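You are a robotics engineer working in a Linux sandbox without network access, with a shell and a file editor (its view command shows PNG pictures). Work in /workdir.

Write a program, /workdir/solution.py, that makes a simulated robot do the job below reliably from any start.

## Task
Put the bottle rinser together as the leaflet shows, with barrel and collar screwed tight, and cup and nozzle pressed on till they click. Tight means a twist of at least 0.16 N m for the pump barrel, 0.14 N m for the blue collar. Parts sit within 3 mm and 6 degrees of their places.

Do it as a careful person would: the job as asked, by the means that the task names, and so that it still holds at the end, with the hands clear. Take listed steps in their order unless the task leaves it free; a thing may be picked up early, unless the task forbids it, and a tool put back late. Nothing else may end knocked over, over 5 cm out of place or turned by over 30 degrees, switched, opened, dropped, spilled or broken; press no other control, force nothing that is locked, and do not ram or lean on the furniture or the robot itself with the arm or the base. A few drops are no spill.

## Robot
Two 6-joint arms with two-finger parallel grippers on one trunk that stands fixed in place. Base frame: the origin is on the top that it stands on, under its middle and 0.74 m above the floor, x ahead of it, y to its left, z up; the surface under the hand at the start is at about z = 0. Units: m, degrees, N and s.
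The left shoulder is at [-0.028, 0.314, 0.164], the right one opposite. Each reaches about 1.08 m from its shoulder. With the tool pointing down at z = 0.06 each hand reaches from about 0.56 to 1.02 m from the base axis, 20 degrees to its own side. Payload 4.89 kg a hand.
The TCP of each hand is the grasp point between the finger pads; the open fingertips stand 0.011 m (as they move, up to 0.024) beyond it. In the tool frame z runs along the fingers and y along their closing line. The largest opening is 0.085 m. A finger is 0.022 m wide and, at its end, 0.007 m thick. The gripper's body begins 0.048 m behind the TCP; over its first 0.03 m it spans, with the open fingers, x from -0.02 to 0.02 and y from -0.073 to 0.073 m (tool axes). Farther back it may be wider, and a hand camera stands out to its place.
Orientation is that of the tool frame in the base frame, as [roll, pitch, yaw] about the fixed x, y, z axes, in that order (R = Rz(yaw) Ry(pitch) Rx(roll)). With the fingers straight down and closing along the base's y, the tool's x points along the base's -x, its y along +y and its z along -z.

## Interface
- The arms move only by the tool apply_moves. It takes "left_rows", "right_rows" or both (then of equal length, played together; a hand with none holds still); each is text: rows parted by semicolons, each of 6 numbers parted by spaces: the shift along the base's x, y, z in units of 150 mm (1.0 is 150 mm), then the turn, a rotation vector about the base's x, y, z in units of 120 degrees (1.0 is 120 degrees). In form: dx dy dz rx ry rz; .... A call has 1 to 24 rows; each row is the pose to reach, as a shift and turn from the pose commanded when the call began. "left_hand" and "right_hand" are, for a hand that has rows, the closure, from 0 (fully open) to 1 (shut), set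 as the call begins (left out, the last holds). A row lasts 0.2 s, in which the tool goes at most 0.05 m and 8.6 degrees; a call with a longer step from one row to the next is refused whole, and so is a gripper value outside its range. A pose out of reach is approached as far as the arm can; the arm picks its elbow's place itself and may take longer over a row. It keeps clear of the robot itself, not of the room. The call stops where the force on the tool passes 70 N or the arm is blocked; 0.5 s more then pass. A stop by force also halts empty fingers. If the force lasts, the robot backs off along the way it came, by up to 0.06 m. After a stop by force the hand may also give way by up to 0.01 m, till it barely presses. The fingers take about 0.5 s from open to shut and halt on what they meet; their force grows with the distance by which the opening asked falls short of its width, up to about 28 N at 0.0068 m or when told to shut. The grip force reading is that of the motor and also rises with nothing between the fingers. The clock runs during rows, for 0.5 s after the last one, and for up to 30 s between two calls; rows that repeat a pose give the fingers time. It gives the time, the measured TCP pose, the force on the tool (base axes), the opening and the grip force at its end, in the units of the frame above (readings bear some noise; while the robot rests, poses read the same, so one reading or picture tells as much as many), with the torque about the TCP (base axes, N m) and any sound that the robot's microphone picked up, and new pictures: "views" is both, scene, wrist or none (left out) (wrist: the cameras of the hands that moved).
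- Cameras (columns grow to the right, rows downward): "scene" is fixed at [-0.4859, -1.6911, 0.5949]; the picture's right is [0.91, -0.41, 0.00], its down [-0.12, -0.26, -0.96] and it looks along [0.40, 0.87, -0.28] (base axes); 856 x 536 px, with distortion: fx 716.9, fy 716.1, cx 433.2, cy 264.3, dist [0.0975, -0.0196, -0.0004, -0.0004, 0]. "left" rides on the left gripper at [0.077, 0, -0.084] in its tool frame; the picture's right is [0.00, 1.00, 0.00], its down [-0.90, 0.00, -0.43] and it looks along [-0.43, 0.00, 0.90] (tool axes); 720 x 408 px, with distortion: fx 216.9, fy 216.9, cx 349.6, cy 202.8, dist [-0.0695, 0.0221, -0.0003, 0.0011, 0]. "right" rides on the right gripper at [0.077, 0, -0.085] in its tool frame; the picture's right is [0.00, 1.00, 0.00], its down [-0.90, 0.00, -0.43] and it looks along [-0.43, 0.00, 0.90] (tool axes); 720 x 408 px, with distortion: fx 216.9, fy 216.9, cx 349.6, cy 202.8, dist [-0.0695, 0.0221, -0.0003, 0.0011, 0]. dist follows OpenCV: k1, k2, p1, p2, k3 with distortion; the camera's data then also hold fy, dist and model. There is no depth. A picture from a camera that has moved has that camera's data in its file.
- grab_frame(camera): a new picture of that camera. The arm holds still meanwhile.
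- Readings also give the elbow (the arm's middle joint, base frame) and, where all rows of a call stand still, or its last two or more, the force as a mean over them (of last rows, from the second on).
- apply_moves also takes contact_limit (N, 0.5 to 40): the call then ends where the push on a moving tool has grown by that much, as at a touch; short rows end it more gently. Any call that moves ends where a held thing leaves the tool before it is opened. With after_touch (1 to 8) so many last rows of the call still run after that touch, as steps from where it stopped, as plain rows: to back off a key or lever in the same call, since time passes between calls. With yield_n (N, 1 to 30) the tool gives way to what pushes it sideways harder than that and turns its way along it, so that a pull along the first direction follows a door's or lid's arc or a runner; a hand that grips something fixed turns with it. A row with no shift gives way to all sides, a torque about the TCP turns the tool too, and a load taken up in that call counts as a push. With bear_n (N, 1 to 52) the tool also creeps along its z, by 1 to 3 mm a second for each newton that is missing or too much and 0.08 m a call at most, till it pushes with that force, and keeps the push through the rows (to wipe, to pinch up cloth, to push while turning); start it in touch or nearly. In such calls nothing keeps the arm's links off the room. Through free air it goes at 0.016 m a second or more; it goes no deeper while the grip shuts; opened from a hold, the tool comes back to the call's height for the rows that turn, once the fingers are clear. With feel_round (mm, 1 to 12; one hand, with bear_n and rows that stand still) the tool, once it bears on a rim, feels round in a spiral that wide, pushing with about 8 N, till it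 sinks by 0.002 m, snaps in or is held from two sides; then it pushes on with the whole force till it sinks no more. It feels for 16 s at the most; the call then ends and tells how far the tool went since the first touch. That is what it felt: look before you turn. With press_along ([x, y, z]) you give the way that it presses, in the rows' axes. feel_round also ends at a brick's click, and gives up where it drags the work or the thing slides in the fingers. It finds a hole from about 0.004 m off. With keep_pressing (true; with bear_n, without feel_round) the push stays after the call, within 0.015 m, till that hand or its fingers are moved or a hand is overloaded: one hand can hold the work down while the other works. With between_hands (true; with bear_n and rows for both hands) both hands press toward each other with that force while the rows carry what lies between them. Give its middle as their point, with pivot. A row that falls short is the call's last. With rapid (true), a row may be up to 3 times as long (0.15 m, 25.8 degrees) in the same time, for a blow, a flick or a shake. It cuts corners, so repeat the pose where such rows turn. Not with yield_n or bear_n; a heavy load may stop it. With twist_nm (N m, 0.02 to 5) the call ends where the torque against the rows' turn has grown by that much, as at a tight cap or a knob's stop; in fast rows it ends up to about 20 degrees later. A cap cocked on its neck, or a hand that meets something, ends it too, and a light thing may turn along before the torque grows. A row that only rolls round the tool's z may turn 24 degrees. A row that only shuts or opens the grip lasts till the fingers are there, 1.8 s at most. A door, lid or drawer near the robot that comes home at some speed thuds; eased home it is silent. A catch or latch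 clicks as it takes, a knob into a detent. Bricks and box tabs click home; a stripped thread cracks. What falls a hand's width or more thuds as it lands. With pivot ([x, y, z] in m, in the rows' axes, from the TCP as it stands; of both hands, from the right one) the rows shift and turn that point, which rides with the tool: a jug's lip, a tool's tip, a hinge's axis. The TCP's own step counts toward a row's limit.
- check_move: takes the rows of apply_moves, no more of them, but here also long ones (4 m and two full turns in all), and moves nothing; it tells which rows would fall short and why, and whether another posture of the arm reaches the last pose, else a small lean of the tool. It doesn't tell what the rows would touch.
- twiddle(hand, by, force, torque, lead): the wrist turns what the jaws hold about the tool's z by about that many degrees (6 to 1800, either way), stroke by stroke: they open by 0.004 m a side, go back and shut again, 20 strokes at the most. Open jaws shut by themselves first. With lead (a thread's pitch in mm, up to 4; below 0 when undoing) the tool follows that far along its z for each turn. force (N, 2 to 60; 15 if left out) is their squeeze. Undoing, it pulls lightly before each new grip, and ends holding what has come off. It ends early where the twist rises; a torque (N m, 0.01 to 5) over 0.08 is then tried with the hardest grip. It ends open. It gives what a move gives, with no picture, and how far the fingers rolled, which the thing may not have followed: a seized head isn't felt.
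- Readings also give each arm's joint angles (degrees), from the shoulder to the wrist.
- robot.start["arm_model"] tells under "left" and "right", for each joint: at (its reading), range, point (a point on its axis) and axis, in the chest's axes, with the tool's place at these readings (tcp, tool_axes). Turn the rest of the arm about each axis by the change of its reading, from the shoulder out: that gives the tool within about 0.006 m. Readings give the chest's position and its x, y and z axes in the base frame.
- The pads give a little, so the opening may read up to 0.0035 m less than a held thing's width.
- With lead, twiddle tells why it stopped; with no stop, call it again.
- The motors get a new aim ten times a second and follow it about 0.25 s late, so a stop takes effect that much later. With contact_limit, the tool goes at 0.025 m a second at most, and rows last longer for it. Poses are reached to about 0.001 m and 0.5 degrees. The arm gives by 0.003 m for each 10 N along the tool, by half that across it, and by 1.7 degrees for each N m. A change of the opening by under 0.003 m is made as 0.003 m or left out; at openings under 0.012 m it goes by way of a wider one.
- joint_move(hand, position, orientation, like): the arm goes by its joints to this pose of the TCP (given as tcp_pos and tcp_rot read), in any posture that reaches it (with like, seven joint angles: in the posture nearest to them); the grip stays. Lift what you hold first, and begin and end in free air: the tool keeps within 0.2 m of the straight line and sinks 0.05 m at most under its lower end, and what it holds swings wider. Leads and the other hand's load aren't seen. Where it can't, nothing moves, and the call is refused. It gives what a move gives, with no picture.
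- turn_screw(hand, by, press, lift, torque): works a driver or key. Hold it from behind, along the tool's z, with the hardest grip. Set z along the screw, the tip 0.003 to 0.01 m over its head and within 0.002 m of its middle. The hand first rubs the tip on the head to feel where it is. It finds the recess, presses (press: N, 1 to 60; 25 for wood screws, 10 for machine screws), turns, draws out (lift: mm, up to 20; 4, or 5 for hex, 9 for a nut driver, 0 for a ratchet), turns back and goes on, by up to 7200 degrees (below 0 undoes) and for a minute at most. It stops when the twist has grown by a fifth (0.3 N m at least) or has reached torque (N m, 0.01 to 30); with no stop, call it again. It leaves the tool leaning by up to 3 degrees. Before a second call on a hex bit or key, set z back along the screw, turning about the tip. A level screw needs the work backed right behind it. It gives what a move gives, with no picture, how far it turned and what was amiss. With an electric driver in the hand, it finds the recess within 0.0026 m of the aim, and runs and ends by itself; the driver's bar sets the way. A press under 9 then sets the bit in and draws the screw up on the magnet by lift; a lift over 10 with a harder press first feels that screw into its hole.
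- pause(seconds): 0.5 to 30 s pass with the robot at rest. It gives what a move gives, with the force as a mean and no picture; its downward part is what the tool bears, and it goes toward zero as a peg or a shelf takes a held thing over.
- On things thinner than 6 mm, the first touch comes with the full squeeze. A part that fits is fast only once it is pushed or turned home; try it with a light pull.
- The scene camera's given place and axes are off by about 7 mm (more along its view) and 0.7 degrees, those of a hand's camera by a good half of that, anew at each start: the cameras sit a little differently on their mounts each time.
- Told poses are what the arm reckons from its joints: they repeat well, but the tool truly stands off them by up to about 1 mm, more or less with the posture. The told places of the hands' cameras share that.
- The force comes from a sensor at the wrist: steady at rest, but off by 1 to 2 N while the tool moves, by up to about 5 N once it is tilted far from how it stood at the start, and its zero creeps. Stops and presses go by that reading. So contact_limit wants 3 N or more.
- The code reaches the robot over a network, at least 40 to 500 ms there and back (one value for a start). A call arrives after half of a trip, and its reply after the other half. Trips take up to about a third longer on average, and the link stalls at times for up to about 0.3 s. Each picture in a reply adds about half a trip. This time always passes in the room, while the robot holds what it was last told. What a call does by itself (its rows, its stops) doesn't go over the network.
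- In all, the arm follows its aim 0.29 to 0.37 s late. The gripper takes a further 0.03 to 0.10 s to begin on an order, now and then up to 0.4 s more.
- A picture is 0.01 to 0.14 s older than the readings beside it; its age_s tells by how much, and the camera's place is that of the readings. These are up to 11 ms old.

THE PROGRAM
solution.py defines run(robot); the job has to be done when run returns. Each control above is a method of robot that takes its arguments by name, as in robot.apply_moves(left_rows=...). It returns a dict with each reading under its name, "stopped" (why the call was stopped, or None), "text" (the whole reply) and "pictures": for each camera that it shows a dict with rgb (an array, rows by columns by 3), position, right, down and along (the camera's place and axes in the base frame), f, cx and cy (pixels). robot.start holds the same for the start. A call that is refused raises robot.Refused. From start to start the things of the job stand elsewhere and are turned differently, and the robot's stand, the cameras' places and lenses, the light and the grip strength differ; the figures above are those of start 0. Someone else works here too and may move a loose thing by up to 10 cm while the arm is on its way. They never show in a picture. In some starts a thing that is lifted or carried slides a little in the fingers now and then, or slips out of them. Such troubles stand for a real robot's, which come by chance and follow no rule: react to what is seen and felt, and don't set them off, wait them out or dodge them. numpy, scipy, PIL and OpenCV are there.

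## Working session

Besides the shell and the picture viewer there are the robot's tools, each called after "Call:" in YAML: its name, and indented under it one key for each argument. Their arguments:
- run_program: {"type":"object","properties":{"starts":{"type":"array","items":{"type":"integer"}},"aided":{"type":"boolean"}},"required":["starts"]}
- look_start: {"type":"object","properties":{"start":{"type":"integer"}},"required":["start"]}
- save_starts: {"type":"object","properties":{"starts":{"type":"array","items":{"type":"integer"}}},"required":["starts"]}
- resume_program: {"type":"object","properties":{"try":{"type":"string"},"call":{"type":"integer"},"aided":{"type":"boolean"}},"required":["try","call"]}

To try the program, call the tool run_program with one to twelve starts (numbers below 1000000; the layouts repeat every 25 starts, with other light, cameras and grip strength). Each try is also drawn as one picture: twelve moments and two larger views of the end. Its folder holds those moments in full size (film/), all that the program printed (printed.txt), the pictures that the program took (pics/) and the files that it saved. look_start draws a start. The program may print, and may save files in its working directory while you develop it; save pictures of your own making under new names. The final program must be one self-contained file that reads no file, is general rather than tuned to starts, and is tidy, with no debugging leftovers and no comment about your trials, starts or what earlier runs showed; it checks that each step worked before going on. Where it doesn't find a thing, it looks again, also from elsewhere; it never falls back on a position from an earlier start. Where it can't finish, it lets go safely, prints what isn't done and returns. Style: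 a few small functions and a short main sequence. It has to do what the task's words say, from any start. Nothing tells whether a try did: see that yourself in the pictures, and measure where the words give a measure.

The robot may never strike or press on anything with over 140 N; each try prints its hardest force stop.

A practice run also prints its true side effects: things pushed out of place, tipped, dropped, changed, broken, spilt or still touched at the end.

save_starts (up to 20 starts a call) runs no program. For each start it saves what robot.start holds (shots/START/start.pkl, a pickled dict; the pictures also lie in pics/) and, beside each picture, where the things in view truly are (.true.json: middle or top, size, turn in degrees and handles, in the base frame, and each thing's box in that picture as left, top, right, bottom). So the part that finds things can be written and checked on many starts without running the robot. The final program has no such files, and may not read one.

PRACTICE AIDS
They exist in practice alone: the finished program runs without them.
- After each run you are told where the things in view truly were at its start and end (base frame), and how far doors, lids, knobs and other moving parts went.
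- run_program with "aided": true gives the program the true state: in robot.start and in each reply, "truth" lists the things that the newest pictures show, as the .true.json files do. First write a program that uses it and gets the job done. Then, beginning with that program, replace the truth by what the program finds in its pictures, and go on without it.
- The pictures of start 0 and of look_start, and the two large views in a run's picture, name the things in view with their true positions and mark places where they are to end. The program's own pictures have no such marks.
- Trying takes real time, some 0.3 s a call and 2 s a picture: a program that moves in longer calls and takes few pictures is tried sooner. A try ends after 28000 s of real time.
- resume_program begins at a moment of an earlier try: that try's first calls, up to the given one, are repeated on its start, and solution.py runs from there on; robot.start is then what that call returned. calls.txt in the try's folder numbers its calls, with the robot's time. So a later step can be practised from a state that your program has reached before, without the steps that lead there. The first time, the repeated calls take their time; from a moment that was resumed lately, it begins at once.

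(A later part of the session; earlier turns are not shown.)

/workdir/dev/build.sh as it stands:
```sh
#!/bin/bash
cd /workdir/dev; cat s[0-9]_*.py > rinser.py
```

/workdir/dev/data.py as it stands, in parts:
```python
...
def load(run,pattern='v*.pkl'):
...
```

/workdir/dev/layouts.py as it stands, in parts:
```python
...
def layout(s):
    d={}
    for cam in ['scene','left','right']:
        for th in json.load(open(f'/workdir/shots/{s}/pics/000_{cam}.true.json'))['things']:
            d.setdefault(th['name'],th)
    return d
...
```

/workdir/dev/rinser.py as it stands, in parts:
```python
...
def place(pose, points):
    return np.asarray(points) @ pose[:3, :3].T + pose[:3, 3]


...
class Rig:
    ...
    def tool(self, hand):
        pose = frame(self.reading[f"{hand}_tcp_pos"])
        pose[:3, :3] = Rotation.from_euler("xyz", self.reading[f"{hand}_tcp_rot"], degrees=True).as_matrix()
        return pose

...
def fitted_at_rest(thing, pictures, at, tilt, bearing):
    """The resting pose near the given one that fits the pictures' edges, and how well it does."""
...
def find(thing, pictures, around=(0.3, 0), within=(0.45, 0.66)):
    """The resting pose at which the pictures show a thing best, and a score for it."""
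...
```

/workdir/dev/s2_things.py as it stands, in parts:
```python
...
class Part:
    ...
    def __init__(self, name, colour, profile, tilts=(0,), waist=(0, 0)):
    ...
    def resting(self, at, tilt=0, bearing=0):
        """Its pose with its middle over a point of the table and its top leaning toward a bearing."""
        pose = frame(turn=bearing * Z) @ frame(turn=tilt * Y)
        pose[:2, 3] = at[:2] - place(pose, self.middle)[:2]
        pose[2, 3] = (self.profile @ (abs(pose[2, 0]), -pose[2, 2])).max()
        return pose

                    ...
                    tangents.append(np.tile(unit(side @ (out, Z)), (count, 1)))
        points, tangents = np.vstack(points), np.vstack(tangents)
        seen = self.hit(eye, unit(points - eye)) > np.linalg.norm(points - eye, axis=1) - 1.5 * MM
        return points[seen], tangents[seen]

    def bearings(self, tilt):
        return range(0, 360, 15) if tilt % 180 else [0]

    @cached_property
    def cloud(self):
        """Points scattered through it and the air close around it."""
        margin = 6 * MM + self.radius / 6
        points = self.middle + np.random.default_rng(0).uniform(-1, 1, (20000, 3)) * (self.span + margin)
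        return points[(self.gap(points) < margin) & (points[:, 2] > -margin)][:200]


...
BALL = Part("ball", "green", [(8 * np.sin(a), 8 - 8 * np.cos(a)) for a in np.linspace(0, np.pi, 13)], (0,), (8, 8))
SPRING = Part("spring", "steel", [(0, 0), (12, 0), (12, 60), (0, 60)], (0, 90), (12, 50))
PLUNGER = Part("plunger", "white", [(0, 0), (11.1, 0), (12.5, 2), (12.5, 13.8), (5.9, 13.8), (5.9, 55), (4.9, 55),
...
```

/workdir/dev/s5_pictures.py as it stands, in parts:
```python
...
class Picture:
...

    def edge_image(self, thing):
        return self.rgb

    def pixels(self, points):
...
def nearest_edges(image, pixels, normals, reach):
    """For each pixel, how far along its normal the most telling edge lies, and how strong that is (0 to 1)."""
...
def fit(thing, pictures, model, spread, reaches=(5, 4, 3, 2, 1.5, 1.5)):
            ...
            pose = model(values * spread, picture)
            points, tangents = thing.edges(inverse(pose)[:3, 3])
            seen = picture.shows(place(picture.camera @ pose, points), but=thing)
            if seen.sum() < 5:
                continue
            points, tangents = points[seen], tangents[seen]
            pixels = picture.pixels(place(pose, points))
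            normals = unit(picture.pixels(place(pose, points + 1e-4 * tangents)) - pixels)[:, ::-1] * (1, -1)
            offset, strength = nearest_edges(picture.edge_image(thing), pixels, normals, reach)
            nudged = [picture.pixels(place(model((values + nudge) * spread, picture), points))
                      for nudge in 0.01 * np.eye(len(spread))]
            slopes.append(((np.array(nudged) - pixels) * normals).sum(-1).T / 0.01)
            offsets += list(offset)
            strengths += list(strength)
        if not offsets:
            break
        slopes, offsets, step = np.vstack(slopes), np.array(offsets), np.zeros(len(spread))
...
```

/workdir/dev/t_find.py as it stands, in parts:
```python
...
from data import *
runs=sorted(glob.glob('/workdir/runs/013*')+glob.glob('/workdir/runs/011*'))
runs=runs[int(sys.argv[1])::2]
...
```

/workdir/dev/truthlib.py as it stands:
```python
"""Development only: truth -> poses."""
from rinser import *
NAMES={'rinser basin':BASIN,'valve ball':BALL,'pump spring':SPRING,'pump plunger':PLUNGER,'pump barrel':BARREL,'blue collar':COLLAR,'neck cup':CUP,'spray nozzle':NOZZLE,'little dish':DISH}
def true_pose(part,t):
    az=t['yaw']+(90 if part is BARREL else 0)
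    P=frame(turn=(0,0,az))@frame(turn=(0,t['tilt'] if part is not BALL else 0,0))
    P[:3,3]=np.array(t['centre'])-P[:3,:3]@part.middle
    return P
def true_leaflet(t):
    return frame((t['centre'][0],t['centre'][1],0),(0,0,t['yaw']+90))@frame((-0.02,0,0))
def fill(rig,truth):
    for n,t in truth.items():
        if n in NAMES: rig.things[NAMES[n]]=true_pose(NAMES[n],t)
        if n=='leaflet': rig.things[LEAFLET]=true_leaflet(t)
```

View /tmp/a.png

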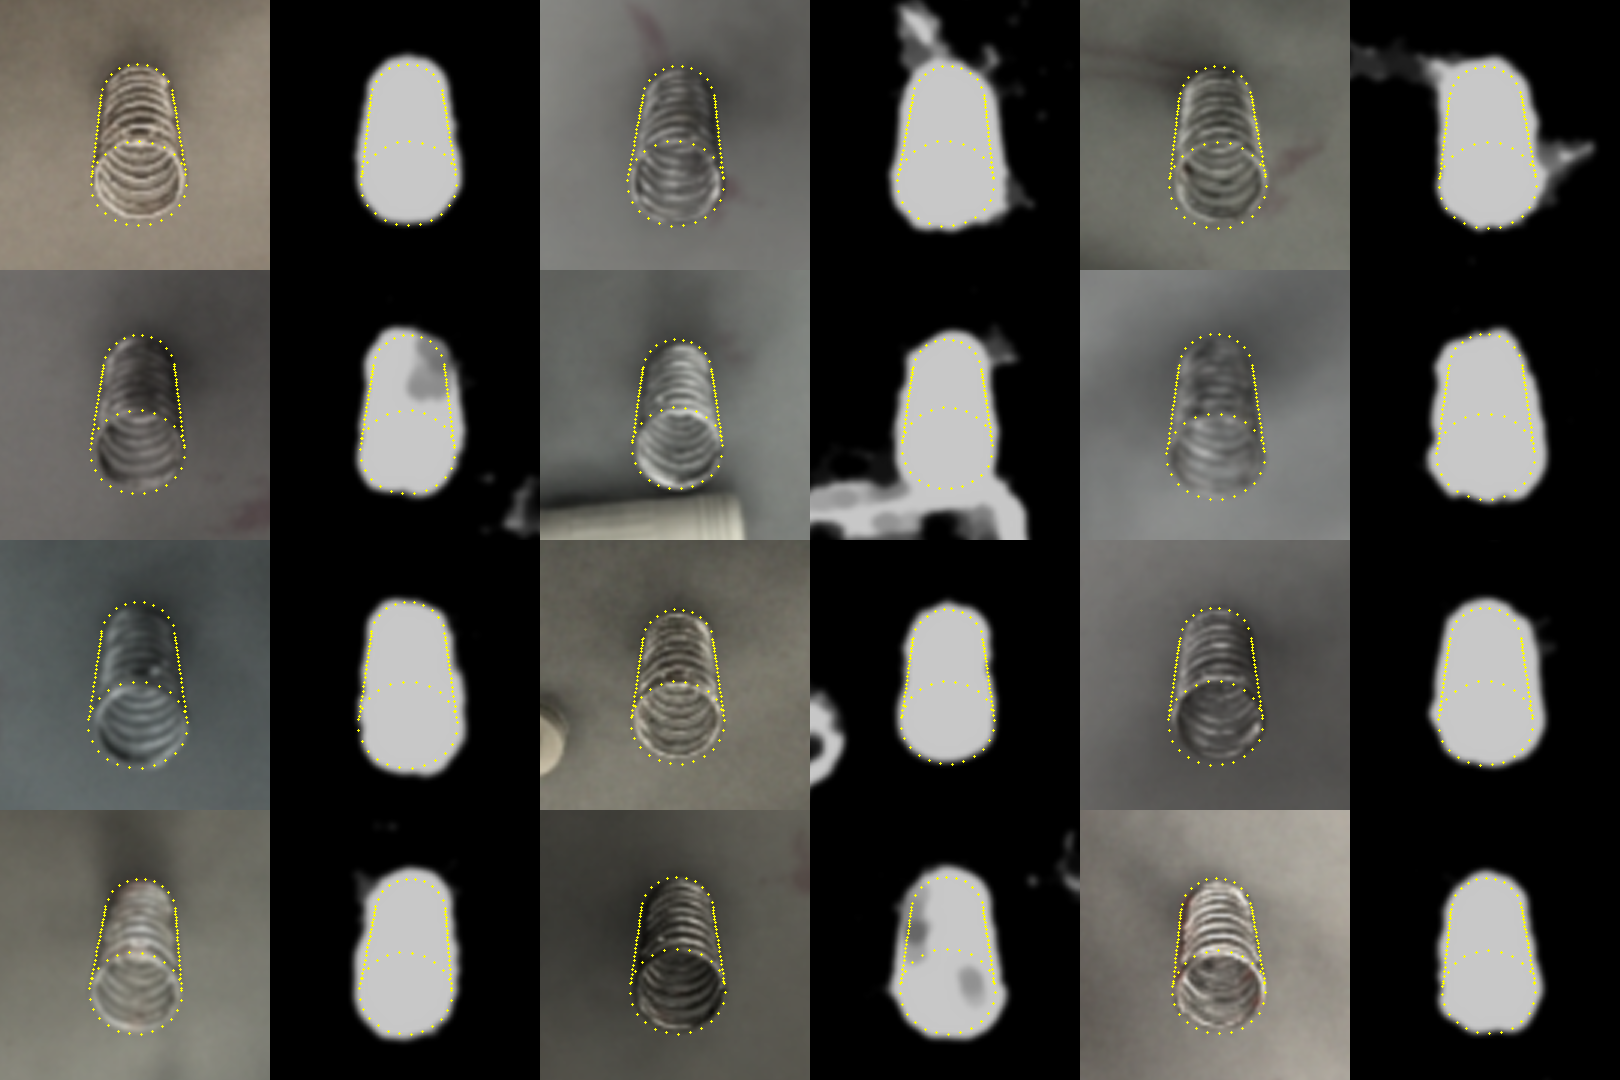

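```bash
cd /workdir/dev; export OMP_NUM_THREADS=1; cat > /tmp/t.py <<'E'
import sys; sys.path.insert(0,'/workdir/dev')
from data import *
B=pickle.load(open('/workdir/dev/bundle.pkl','rb'))
R={}; S=[]
for run in B:
    h,m,st=B[run]; rig,pics=load(run); rig.mounts[h]=m; tr=pics[-1].truth; fill(rig,tr)
    for k in THINGS:
        if k.name in st: rig.things[k]=k.resting(st[k.name][:2],k.tilts[0],st[k.name][2])
    T=dict(rig.things); k=SPRING; p=[p for p in pics if p.tag==k.name][0]; c=place(T[k],k.middle)
    S.append((p,c,find(k,[p],c[:2],(.12,.12))[0]))
for r,hh in ((12,60),(11.5,59),(11.5,58),(12.5,59)):
  SPRING.__init__('spring','steel',[(0,0),(r,0),(r,hh),(0,hh)]); R={}
  for p,c,b in S:
    loc=lambda x:1e3*(np.r_[x[:2]-c[:2],0]@p.tool[:3,:3])[:2]
    lum=np.log(p.rgb.mean(2)+8)
    g3=cv2.morphologyEx(lum,cv2.MORPH_GRADIENT,np.ones((3,3)))
    cl=lambda g,n=7:cv2.morphologyEx(g,cv2.MORPH_CLOSE,cv2.getStructuringElement(2,(n,n)))
    K=cv2.getStructuringElement(2,(9,9)); env=cv2.morphologyEx(lum,cv2.MORPH_CLOSE,K)-cv2.morphologyEx(lum,cv2.MORPH_OPEN,K)
    for name,img in dict(rgb=p.rgb,sq=200*np.sqrt(cl(g3)),lg=60*np.log(cl(g3)+.08),env=300*env,envs=200*np.sqrt(env),envl=60*np.log(env+.05),envc=200*np.sqrt(cl(env))).items():
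        p.edge_image=lambda t,img=img:img.astype(np.float32)
        pose,mt=fitted_at_rest(SPRING,[p],*b[1:]); R.setdefault(name,[]).append(loc(pose[:3,3]))
  print(r,hh)
  for n,v in R.items(): v=np.array(v); print('  ',n,'mean',v.mean(0).round(2),'sd',v.std(0).round(2),'max',np.abs(v).max(0).round(1))
E
python /tmp/t.py
```

```text
12 60
   rgb mean [0.42 0.5 ] sd [1.65 0.47] max [3.1 1.2]
   sq mean [1.25 0.34] sd [1.07 0.64] max [4.  1.5]
   lg mean [1.58 0.28] sd [1.09 0.61] max [4.1 1.2]
   env mean [0.44 0.24] sd [1.32 0.52] max [2.9 1. ]
   envs mean [1.41 0.24] sd [1.72 0.55] max [4.1 1.1]
   envl mean [1.69 0.25] sd [1.68 0.54] max [4.3 1.2]
   envc mean [1.58 0.23] sd [1.41 0.49] max [4.6 1. ]
11.5 59
   rgb mean [0.79 0.34] sd [1.33 0.59] max [3.7 1.2]
   sq mean [2.23 0.52] sd [2.32 0.77] max [6.2 1.8]
   lg mean [2.33 0.49] sd [2.46 0.8 ] max [6.6 1.9]
   env mean [0.57 0.25] sd [1.02 0.49] max [2.1 1.2]
   envs mean [1.42 0.27] sd [1.48 0.48] max [3.6 1.3]
   envl mean [1.53 0.3 ] sd [1.51 0.5 ] max [3.9 1.3]
   envc mean [1.4  0.37] sd [1.44 0.47] max [4.4 1.4]
11.5 58
   rgb mean [0.89 0.34] sd [1.57 0.66] max [4.8 1.2]
   sq mean [2.95 0.43] sd [2.57 0.75] max [7.6 2.1]
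   lg mean [3.16 0.39] sd [2.55 0.72] max [8.  1.9]
   env mean [0.33 0.22] sd [1.02 0.52] max [2.4 1.2]
   envs mean [1.42 0.31] sd [1.75 0.47] max [4.1 1.4]
   envl mean [1.51 0.33] sd [1.72 0.5 ] max [4.2 1.4]
   envc mean [1.32 0.38] sd [1.66 0.45] max [4.2 1.4]
12.5 59
   rgb mean [1.36 0.52] sd [1.68 0.86] max [4.7 2.3]
   sq mean [0.27 0.26] sd [0.6  0.49] max [1.3 1.1]
   lg mean [0.36 0.26] sd [0.63 0.5 ] max [1.6 1.1]
   env mean [0.31 0.2 ] sd [1.53 0.73] max [3.6 1.2]
   envs mean [1.99 0.21] sd [2.42 1.04] max [7.9 2.2]
   envl mean [1.79 0.1 ] sd [2.38 0.76] max [7.9 1.4]
   envc mean [1.21 0.1 ] sd [1.76 0.79] max [4.9 1.3]
```

```bash
cd /workdir/dev; python - <<'E'
s=open('s2_things.py').read()
s=s.replace('[(0, 0), (12, 0), (12, 60), (0, 60)]','[(0, 0), (12.5, 0), (12.5, 59), (0, 59)]')
open('s2_things.py','w').write(s)
s=open('s5_pictures.py').read()
s=s.replace('''    def edge_image(self, thing):
        return self.rgb
''','''    @cached_property
    def coils(self):
        """An image in which the spring's wire melts into one bright patch."""
        grain = cv2.morphologyEx(np.log(self.rgb.mean(axis=2) + 8), cv2.MORPH_GRADIENT, np.ones((3, 3)))
        return 200 * np.sqrt(cv2.morphologyEx(grain, cv2.MORPH_CLOSE, cv2.getStructuringElement(cv2.MORPH_ELLIPSE, (7, 7))))
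''').replace("nearest_edges(picture.edge_image(thing),","nearest_edges(picture.coils if thing is SPRING else picture.rgb,")
open('s5_pictures.py','w').write(s)
E
./build.sh; cat > /tmp/t.py <<'E'
import sys; sys.path.insert(0,'/workdir/dev')
from data import *
import layouts
for run in sorted(glob.glob('/workdir/runs/013*')+glob.glob('/workdir/runs/011*')):
    s=int(run.split('start')[-1]); L=layouts.layout(s%25); last={n:t['centre'] for n,t in L.items()}; out=[]
    for f in sorted(glob.glob(run+'/v*.pkl')):
        r=pickle.load(open(f,'rb'))
        for n,t in (r.get('fresh') or {}).items():
            if n in last and np.linalg.norm(np.subtract(t['centre'],last[n]))>.004: out.append((n,os.path.basename(f),r['read']['t'],last[n],t['centre']))
            last[n]=t['centre']
    print(s,out)
E
python /tmp/t.py; ls /workdir/runs/013_start27 | head -40 | tr '\n' ' '; cat /workdir/runs/013_start27/calls.txt | head -5
```

```text
0 []
17 []
19 []
8 []
25 []
27 []
28 []
29 []
30 []
31 []
32 []
34 []
35 []
36 []
43 []
48 []
calls.txt film film.png log.txt pics printed.txt solution.py v001_r_.pkl v002_l_.pkl v003_l_survey0.pkl v004_l_survey1.pkl v005_l_survey2.pkl v006_l_survey3.pkl v007_r_survey0.pkl v008_r_survey1.pkl v009_r_survey2.pkl v010_r_survey3.pkl v011_l_calib.pkl v012_l_calib.pkl v013_l_calib.pkl v014_l_calib.pkl v015_l_calib.pkl v016_l_calib.pkl v017_l_barrel.pkl v018_l_ball.pkl v019_l_spring.pkl v020_l_plunger.pkl v021_l_collar.pkl v022_l_cup.pkl v023_l_nozzle.pkl 1 1.5 s apply_moves
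2 3.2 s apply_moves
3 6.3 s apply_moves
4 8.7 s apply_moves
5 9.6 s apply_moves
```

```bash
cd /workdir/runs; ls; grep -l collar */solution.py; cat ../dev/xlib.py | head -70
```

```text
003_start1
004_start1
005_start1
006_start1
007_start1
008_start1
009_start1
010_start1
011_start0
011_start17
011_start19
011_start8
013_start25
013_start27
013_start28
013_start29
013_start30
013_start31
013_start32
013_start34
013_start35
013_start36
013_start43
013_start48
009_start1/solution.py
"""Experiment helpers (development only)."""
import numpy as np, pickle, os, time
from scipy.spatial.transform import Rotation as Rot
DOWN=np.diag([-1.,1,-1])
def rv(v): return Rot.from_rotvec(np.asarray(v,float)).as_matrix()
def Rz(a): return rv([0,0,np.radians(a)])
def Ry(a): return rv([0,np.radians(a),0])
def Rx(a): return rv([np.radians(a),0,0])
def tool(yaw=0,tilt=0): return Rz(yaw)@Ry(tilt)@DOWN
class X:
    def __init__(s,robot,tag='v'):
        s.r=robot; s.last=robot.start; s.n=0; s.tag=tag
        s.cmd={h:s.pose(h) for h in('left','right')}
        s.truth={}
        s.note(robot.start)
    def pose(s,h,d=None):
        d=d or s.last
        return np.array(d[h+'_tcp_pos']),Rot.from_euler('xyz',d[h+'_tcp_rot'],degrees=True).as_matrix()
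    def note(s,d):
        if 'left_tcp_pos' in d: s.last=d
        t=d.get('truth')
        if t:
            for th in (t['things'] if isinstance(t,dict) else t): s.truth[th['name']]=th
        return d
    def show(s,h,label='',d=None):
        d=d or s.last
        extra=[l for l in d['text'].split('\n') if not l.startswith(('left_','right_','chest','t:','pictures','left joints','right joints','stopped in row'))]
        print(label,'t',d['t'],d[h+'_tcp_pos'],d[h+'_tcp_rot'],'F',d[h+'_wrist_force'],'T',d[h+'_ft_torque'],'w',d[h+'_width'],d[h+'_grip_force'],extra)
    def rows(s,h,poses):
        p0,R0=s.cmd[h]
        return '; '.join(' '.join('%.6f'%v for v in np.r_[(p-p0)/.15,Rot.from_matrix(R@R0.T).as_rotvec(degrees=True)/120]) for p,R in poses)
    def play(s,h,poses,grip=None,**kw):
        for i in range(0,len(poses),24):
            ch=poses[i:i+24]
            a={h+'_rows':s.rows(h,ch)}
            if grip is not None: a[h+'_hand']=grip
            d=s.note(s.r.apply_moves(**a,**kw))
            s.cmd[h]=ch[-1]
            if d['stopped'] or any(k in kw for k in('bear_n','yield_n')):
                s.cmd[h]=s.pose(h)
                if d['stopped']: print('STOP',d['stopped'][:90]); break
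        return d
    def line(s,h,p=None,R=None,step=.04,ang=8,hold=0,**kw):
        p0,R0=s.cmd[h]; p=p0 if p is None else np.array(p,float); R=R0 if R is None else R
        w=Rot.from_matrix(R@R0.T).as_rotvec()
        n=int(max(1,np.ceil(np.linalg.norm(p-p0)/step),np.ceil(np.degrees(np.linalg.norm(w))/ang)))
        return s.play(h,[(p0+(p-p0)*k/n,rv(w*k/n)@R0) for k in range(1,n+1)]+[(p,R)]*hold,**kw)
    def by(s,h,d,**kw): return s.line(h,s.cmd[h][0]+np.array(d),**kw)
    def grip(s,h,c,n=3): return s.play(h,[s.cmd[h]]*n,grip=c)
    def snap(s,h,name=''):
        d=s.r.grab_frame(camera=h); s.note(d)
        s.n+=1
        rec=dict(d['pictures'][h]); rec['truth']=dict(s.truth); rec['cam']=h
        rec['read']={k:v for k,v in s.last.items() if k not in('pictures','truth','arm_model')}
        pickle.dump(rec,open(f'{s.tag}{s.n:03d}_{name}.pkl','wb'))
        return d
    def tr(s,*names):
        for n in names:
            for k,t in s.truth.items():
                if n in k: print('    ',k,{a:b for a,b in t.items() if a not in('name','box','size')})
def _to(s,h,p,R=None,**kw):
    """go, then correct the rest so that the measured pose is the asked one"""
    s.line(h,p,R,**kw); goal=s.cmd[h]
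    s.cmd[h]=s.pose(h); return s.line(h,*goal)
X.to=_to
def _c(s,n): return np.array([t['centre'] for k,t in s.truth.items() if n in k][0])
X.c=_c
```

```bash
cd /workdir/runs; cat 009_start1/solution.py | cut -c1-220; cut -c1-200 009_start1/printed.txt | head -70
```

```text
import sys,os
sys.path.insert(0,'/workdir/dev')
from xlib import *
def run(robot):
    x=X(robot); O='left'; L='right'
    x.note(robot.pause(seconds=.5)); x.cmd={h:x.pose(h) for h in (L,O)}
    B=np.array([.389,-.065])
    x.line(O,[B[0],.15,.25]); x.line(O,[B[0],.09,.15],tool(-90,-45))
    x.line(L,[.35,-.3,.22]);x.line(L,None,tool(0,0))
    def roll(deg,step,**kw):
        p,R=x.cmd[L]; n=int(np.ceil(abs(deg)/step))
        return x.play(L,[(p,Rz(-deg*k/n)@R) for k in range(1,n+1)],**kw)
    def q7(): return x.last[L+'_joint angles'][6]
    def fetch(name,p,z,c,yaw=0,h=.21):
        x.line(L,[p[0],p[1],.17],tool(yaw,0),grip=c); x.to(L,[p[0],p[1],z+.05]); x.snap(L,name+'_pre'); x.line(L,[p[0],p[1],z],step=.02)
        x.grip(L,1,1); x.show(L,name); x.line(L,[p[0],p[1],h]); x.line(L,[B[0],B[1],h],tool(0,0))
    fetch('collar',[.301,-.351],.031,.2)
    x.to(L,[B[0],B[1],.19]); x.snap(L,'collar'); x.snap(O,'collar'); x.tr('collar','plunger')
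    x.line(L,[B[0],B[1],.10],contact_limit=4,step=.004); x.show(L,'in'); x.snap(L,'collar'); x.snap(O,'collar'); x.tr('collar','plunger')
    x.play(L,[x.cmd[L]]*3,bear_n=12); x.show(L,'pressed'); x.snap(O,'collar'); x.tr('collar','plunger')
    d=roll(120,12,bear_n=12,twist_nm=.3); x.show(L,'turn'); print(q7())
    for k in range(6):
        z=x.pose(L)[0][2]; x.by(L,[0,0,.004]); x.grip(L,.25,1); x.cmd[L]=x.pose(L); x.line(L,[B[0],B[1],z])
        roll(-(165+q7()),20); print('q7',q7())
        x.grip(L,1,1); x.show(L,'gripped')
        d=roll(288,12,bear_n=12,twist_nm=.3); x.show(L,'turn'); 
        x.snap(O,'turn'); x.tr('collar','plunger','basin')
        if d['stopped']: break
    for j in range(3):
        d=roll(3,1,bear_n=20); x.show(L,'more')
    x.by(L,[0,0,.006]); x.grip(L,.15,1); x.cmd[L]=x.pose(L); x.by(L,[0,0,.1]); x.snap(O,'done'); x.tr('collar','plunger','basin'); x.line(L,None,tool(0,0)); x.snap(L,'done')
    B=x.c('plunger')[:2]
    fetch('cup',[.415,-.235],.040,.1,h=.22)
    x.to(L,[B[0],B[1],.20]); x.snap(L,'cup'); x.snap(O,'cup'); x.tr('cup','plunger')
    x.line(L,[B[0],B[1],.12],contact_limit=3,step=.002); x.show(L,'in'); x.snap(O,'cup'); x.tr('cup','plunger')
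collar t 237.4 [0.3015, -0.3508, 0.0308] [179.9, 0.0, 179.9] F [0.0, -0.2, 0.5] T [0.03, -0.02, 0.01] w 0.0452 31.6 []
     blue collar {'centre': [0.388, -0.065, 0.169], 'yaw': 50.0, 'tilt': 0, 'foot_top_z': [0.159, 0.179]}
     pump plunger {'centre': [0.389, -0.065, 0.112], 'yaw': 151.0, 'tilt': 0, 'foot_top_z': [0.071, 0.153]}
STOP stopped in row 21 (right hand): the force on the tool changed by as much as was asked; the
in t 252.2 [0.3886, -0.0648, 0.1163] [-180.0, 0.1, 179.9] F [0.1, -0.1, 0.7] T [0.03, 0.0, 0.0] w 0.0452 31.6 []
     blue collar {'centre': [0.389, -0.065, 0.095], 'yaw': 50.0, 'tilt': 0, 'foot_top_z': [0.085, 0.105]}
     pump plunger {'centre': [0.389, -0.064, 0.112], 'yaw': 151.0, 'tilt': 0, 'foot_top_z': [0.071, 0.153]}
pressed t 254.8 [0.3887, -0.0646, 0.1162] [-180.0, 0.0, 179.9] F [-2.8, -2.2, 13.0] T [-0.06, 0.12, 0.0] w 0.0452 31.5 []
     blue collar {'centre': [0.389, -0.065, 0.095], 'yaw': 50.0, 'tilt': 0, 'foot_top_z': [0.085, 0.105]}
     pump plunger {'centre': [0.389, -0.064, 0.112], 'yaw': 151.0, 'tilt': 0, 'foot_top_z': [0.071, 0.153]}
turn t 258.2 [0.3888, -0.0646, 0.1153] [-180.0, 0.0, 60.4] F [-1.9, -1.4, 10.1] T [-0.01, 0.11, 0.03] w 0.0452 32.0 []
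150.7
q7 -165.1
gripped t 268.0 [0.3886, -0.0647, 0.1152] [-179.9, 0.0, 16.0] F [-0.6, 0.0, 0.0] T [0.0, -0.06, 0.0] w 0.0455 31.3 []
turn t 273.7 [0.389, -0.0644, 0.1126] [-179.9, -0.1, 87.9] F [-2.9, -1.7, 12.9] T [-0.04, 0.07, 0.04] w 0.0455 32.0 []
     blue collar {'centre': [0.389, -0.065, 0.092], 'yaw': 3.0, 'tilt': 0, 'foot_top_z': [0.082, 0.102]}
     pump plunger {'centre': [0.389, -0.064, 0.112], 'yaw': 151.0, 'tilt': 0, 'foot_top_z': [0.071, 0.153]}
     rinser basin {'centre': [0.389, -0.065, 0.026], 'yaw': 179.0, 'tilt': 0, 'foot_top_z': [0.0, 0.052]}
q7 -165.0
gripped t 283.9 [0.3894, -0.0654, 0.1129] [180.0, 0.0, 15.8] F [0.0, -0.3, -0.1] T [0.04, -0.01, 0.0] w 0.0447 31.9 []
turn t 289.6 [0.3892, -0.0651, 0.1103] [-179.9, 0.1, 87.9] F [-2.4, -2.1, 11.1] T [0.0, 0.1, 0.02] w 0.0447 32.2 []
     blue collar {'centre': [0.389, -0.065, 0.09], 'yaw': 74.0, 'tilt': 0, 'foot_top_z': [0.08, 0.1]}
     pump plunger {'centre': [0.39, -0.065, 0.112], 'yaw': 151.0, 'tilt': 0, 'foot_top_z': [0.071, 0.153]}
     rinser basin {'centre': [0.389, -0.065, 0.026], 'yaw': 179.0, 'tilt': 0, 'foot_top_z': [0.0, 0.052]}
q7 -165.1
gripped t 299.7 [0.3892, -0.065, 0.11] [-179.9, 0.1, 16.0] F [0.1, -0.4, 0.4] T [0.02, 0.0, 0.01] w 0.046 32.2 []
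turn t 305.5 [0.3896, -0.065, 0.1076] [-179.9, 0.0, 88.2] F [-1.3, 0.5, 12.6] T [0.01, 0.15, 0.03] w 0.046 31.8 []
     blue collar {'centre': [0.39, -0.065, 0.087], 'yaw': 146.0, 'tilt': 0, 'foot_top_z': [0.077, 0.097]}
     pump plunger {'centre': [0.39, -0.065, 0.112], 'yaw': 151.0, 'tilt': 0, 'foot_top_z': [0.071, 0.153]}
     rinser basin {'centre': [0.39, -0.065, 0.026], 'yaw': 179.0, 'tilt': 0, 'foot_top_z': [0.0, 0.052]}
q7 -164.8
gripped t 315.7 [0.3884, -0.0652, 0.1078] [-180.0, 0.1, 15.8] F [0.1, -0.6, -0.1] T [0.03, 0.03, -0.01] w 0.0452 31.7 []
STOP stopped in row 10 (right hand): the torque grew by the amount asked; the commanded pose is
turn t 318.7 [0.3891, -0.065, 0.1058] [-179.8, 0.0, -88.0] F [0.3, -0.4, 0.2] T [0.02, -0.01, -0.14] w 0.0445 30.4 []
     blue collar {'centre': [0.389, -0.065, 0.086], 'yaw': 48.0, 'tilt': 0, 'foot_top_z': [0.076, 0.096]}
     pump plunger {'centre': [0.39, -0.065, 0.112], 'yaw': 148.0, 'tilt': 0, 'foot_top_z': [0.071, 0.153]}
     rinser basin {'centre': [0.389, -0.065, 0.026], 'yaw': 176.0, 'tilt': 0, 'foot_top_z': [0.0, 0.052]}
more t 320.7 [0.3893, -0.0647, 0.1056] [-179.8, 0.0, -89.1] F [-4.5, -4.1, 20.0] T [-0.01, 0.11, 0.81] w 0.0447 29.8 []
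more t 322.3 [0.3894, -0.064, 0.1047] [-179.6, 0.0, -91.9] F [-4.2, -2.7, 18.0] T [-0.05, 0.03, 0.77] w 0.0452 31.7 []
more t 323.9 [0.3895, -0.064, 0.1045] [-179.6, 0.3, -95.0] F [-2.9, -0.8, 17.3] T [0.0, 0.12, 0.83] w 0.0455 32.0 []
     blue collar {'centre': [0.39, -0.065, 0.086], 'yaw': 45.0, 'tilt': 0, 'foot_top_z': [0.076, 0.096]}
     pump plunger {'centre': [0.39, -0.065, 0.112], 'yaw': 143.0, 'tilt': 0, 'foot_top_z': [0.071, 0.153]}
     rinser basin {'centre': [0.39, -0.065, 0.026], 'yaw': 174.0, 'tilt': 0, 'foot_top_z': [0.0, 0.052]}
cup t 341.5 [0.4149, -0.2353, 0.04] [180.0, 0.2, 179.8] F [0.0, 0.0, 0.3] T [0.01, 0.0, -0.01] w 0.0499 31.3 []
     neck cup {'centre': [0.39, -0.065, 0.178], 'yaw': -15.0, 'tilt': 0, 'foot_top_z': [0.16, 0.196]}
     pump plunger {'centre': [0.39, -0.065, 0.112], 'yaw': 143.0, 'tilt': 0, 'foot_top_z': [0.071, 0.153]}
STOP stopped in row 19 (right hand): the force on the tool changed by as much as was asked; the
in t 353.6 [0.3901, -0.0653, 0.1675] [180.0, 0.2, 179.8] F [0.2, -0.3, 0.8] T [0.03, 0.03, 0.0] w 0.0499 32.0 []
     neck cup {'centre': [0.39, -0.065, 0.146], 'yaw': -15.0, 'tilt': 0, 'foot_top_z': [0.128, 0.164]}
     pump plunger {'centre': [0.39, -0.065, 0.112], 'yaw': 143.0, 'tilt': 0, 'foot_top_z': [0.071, 0.153]}
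```

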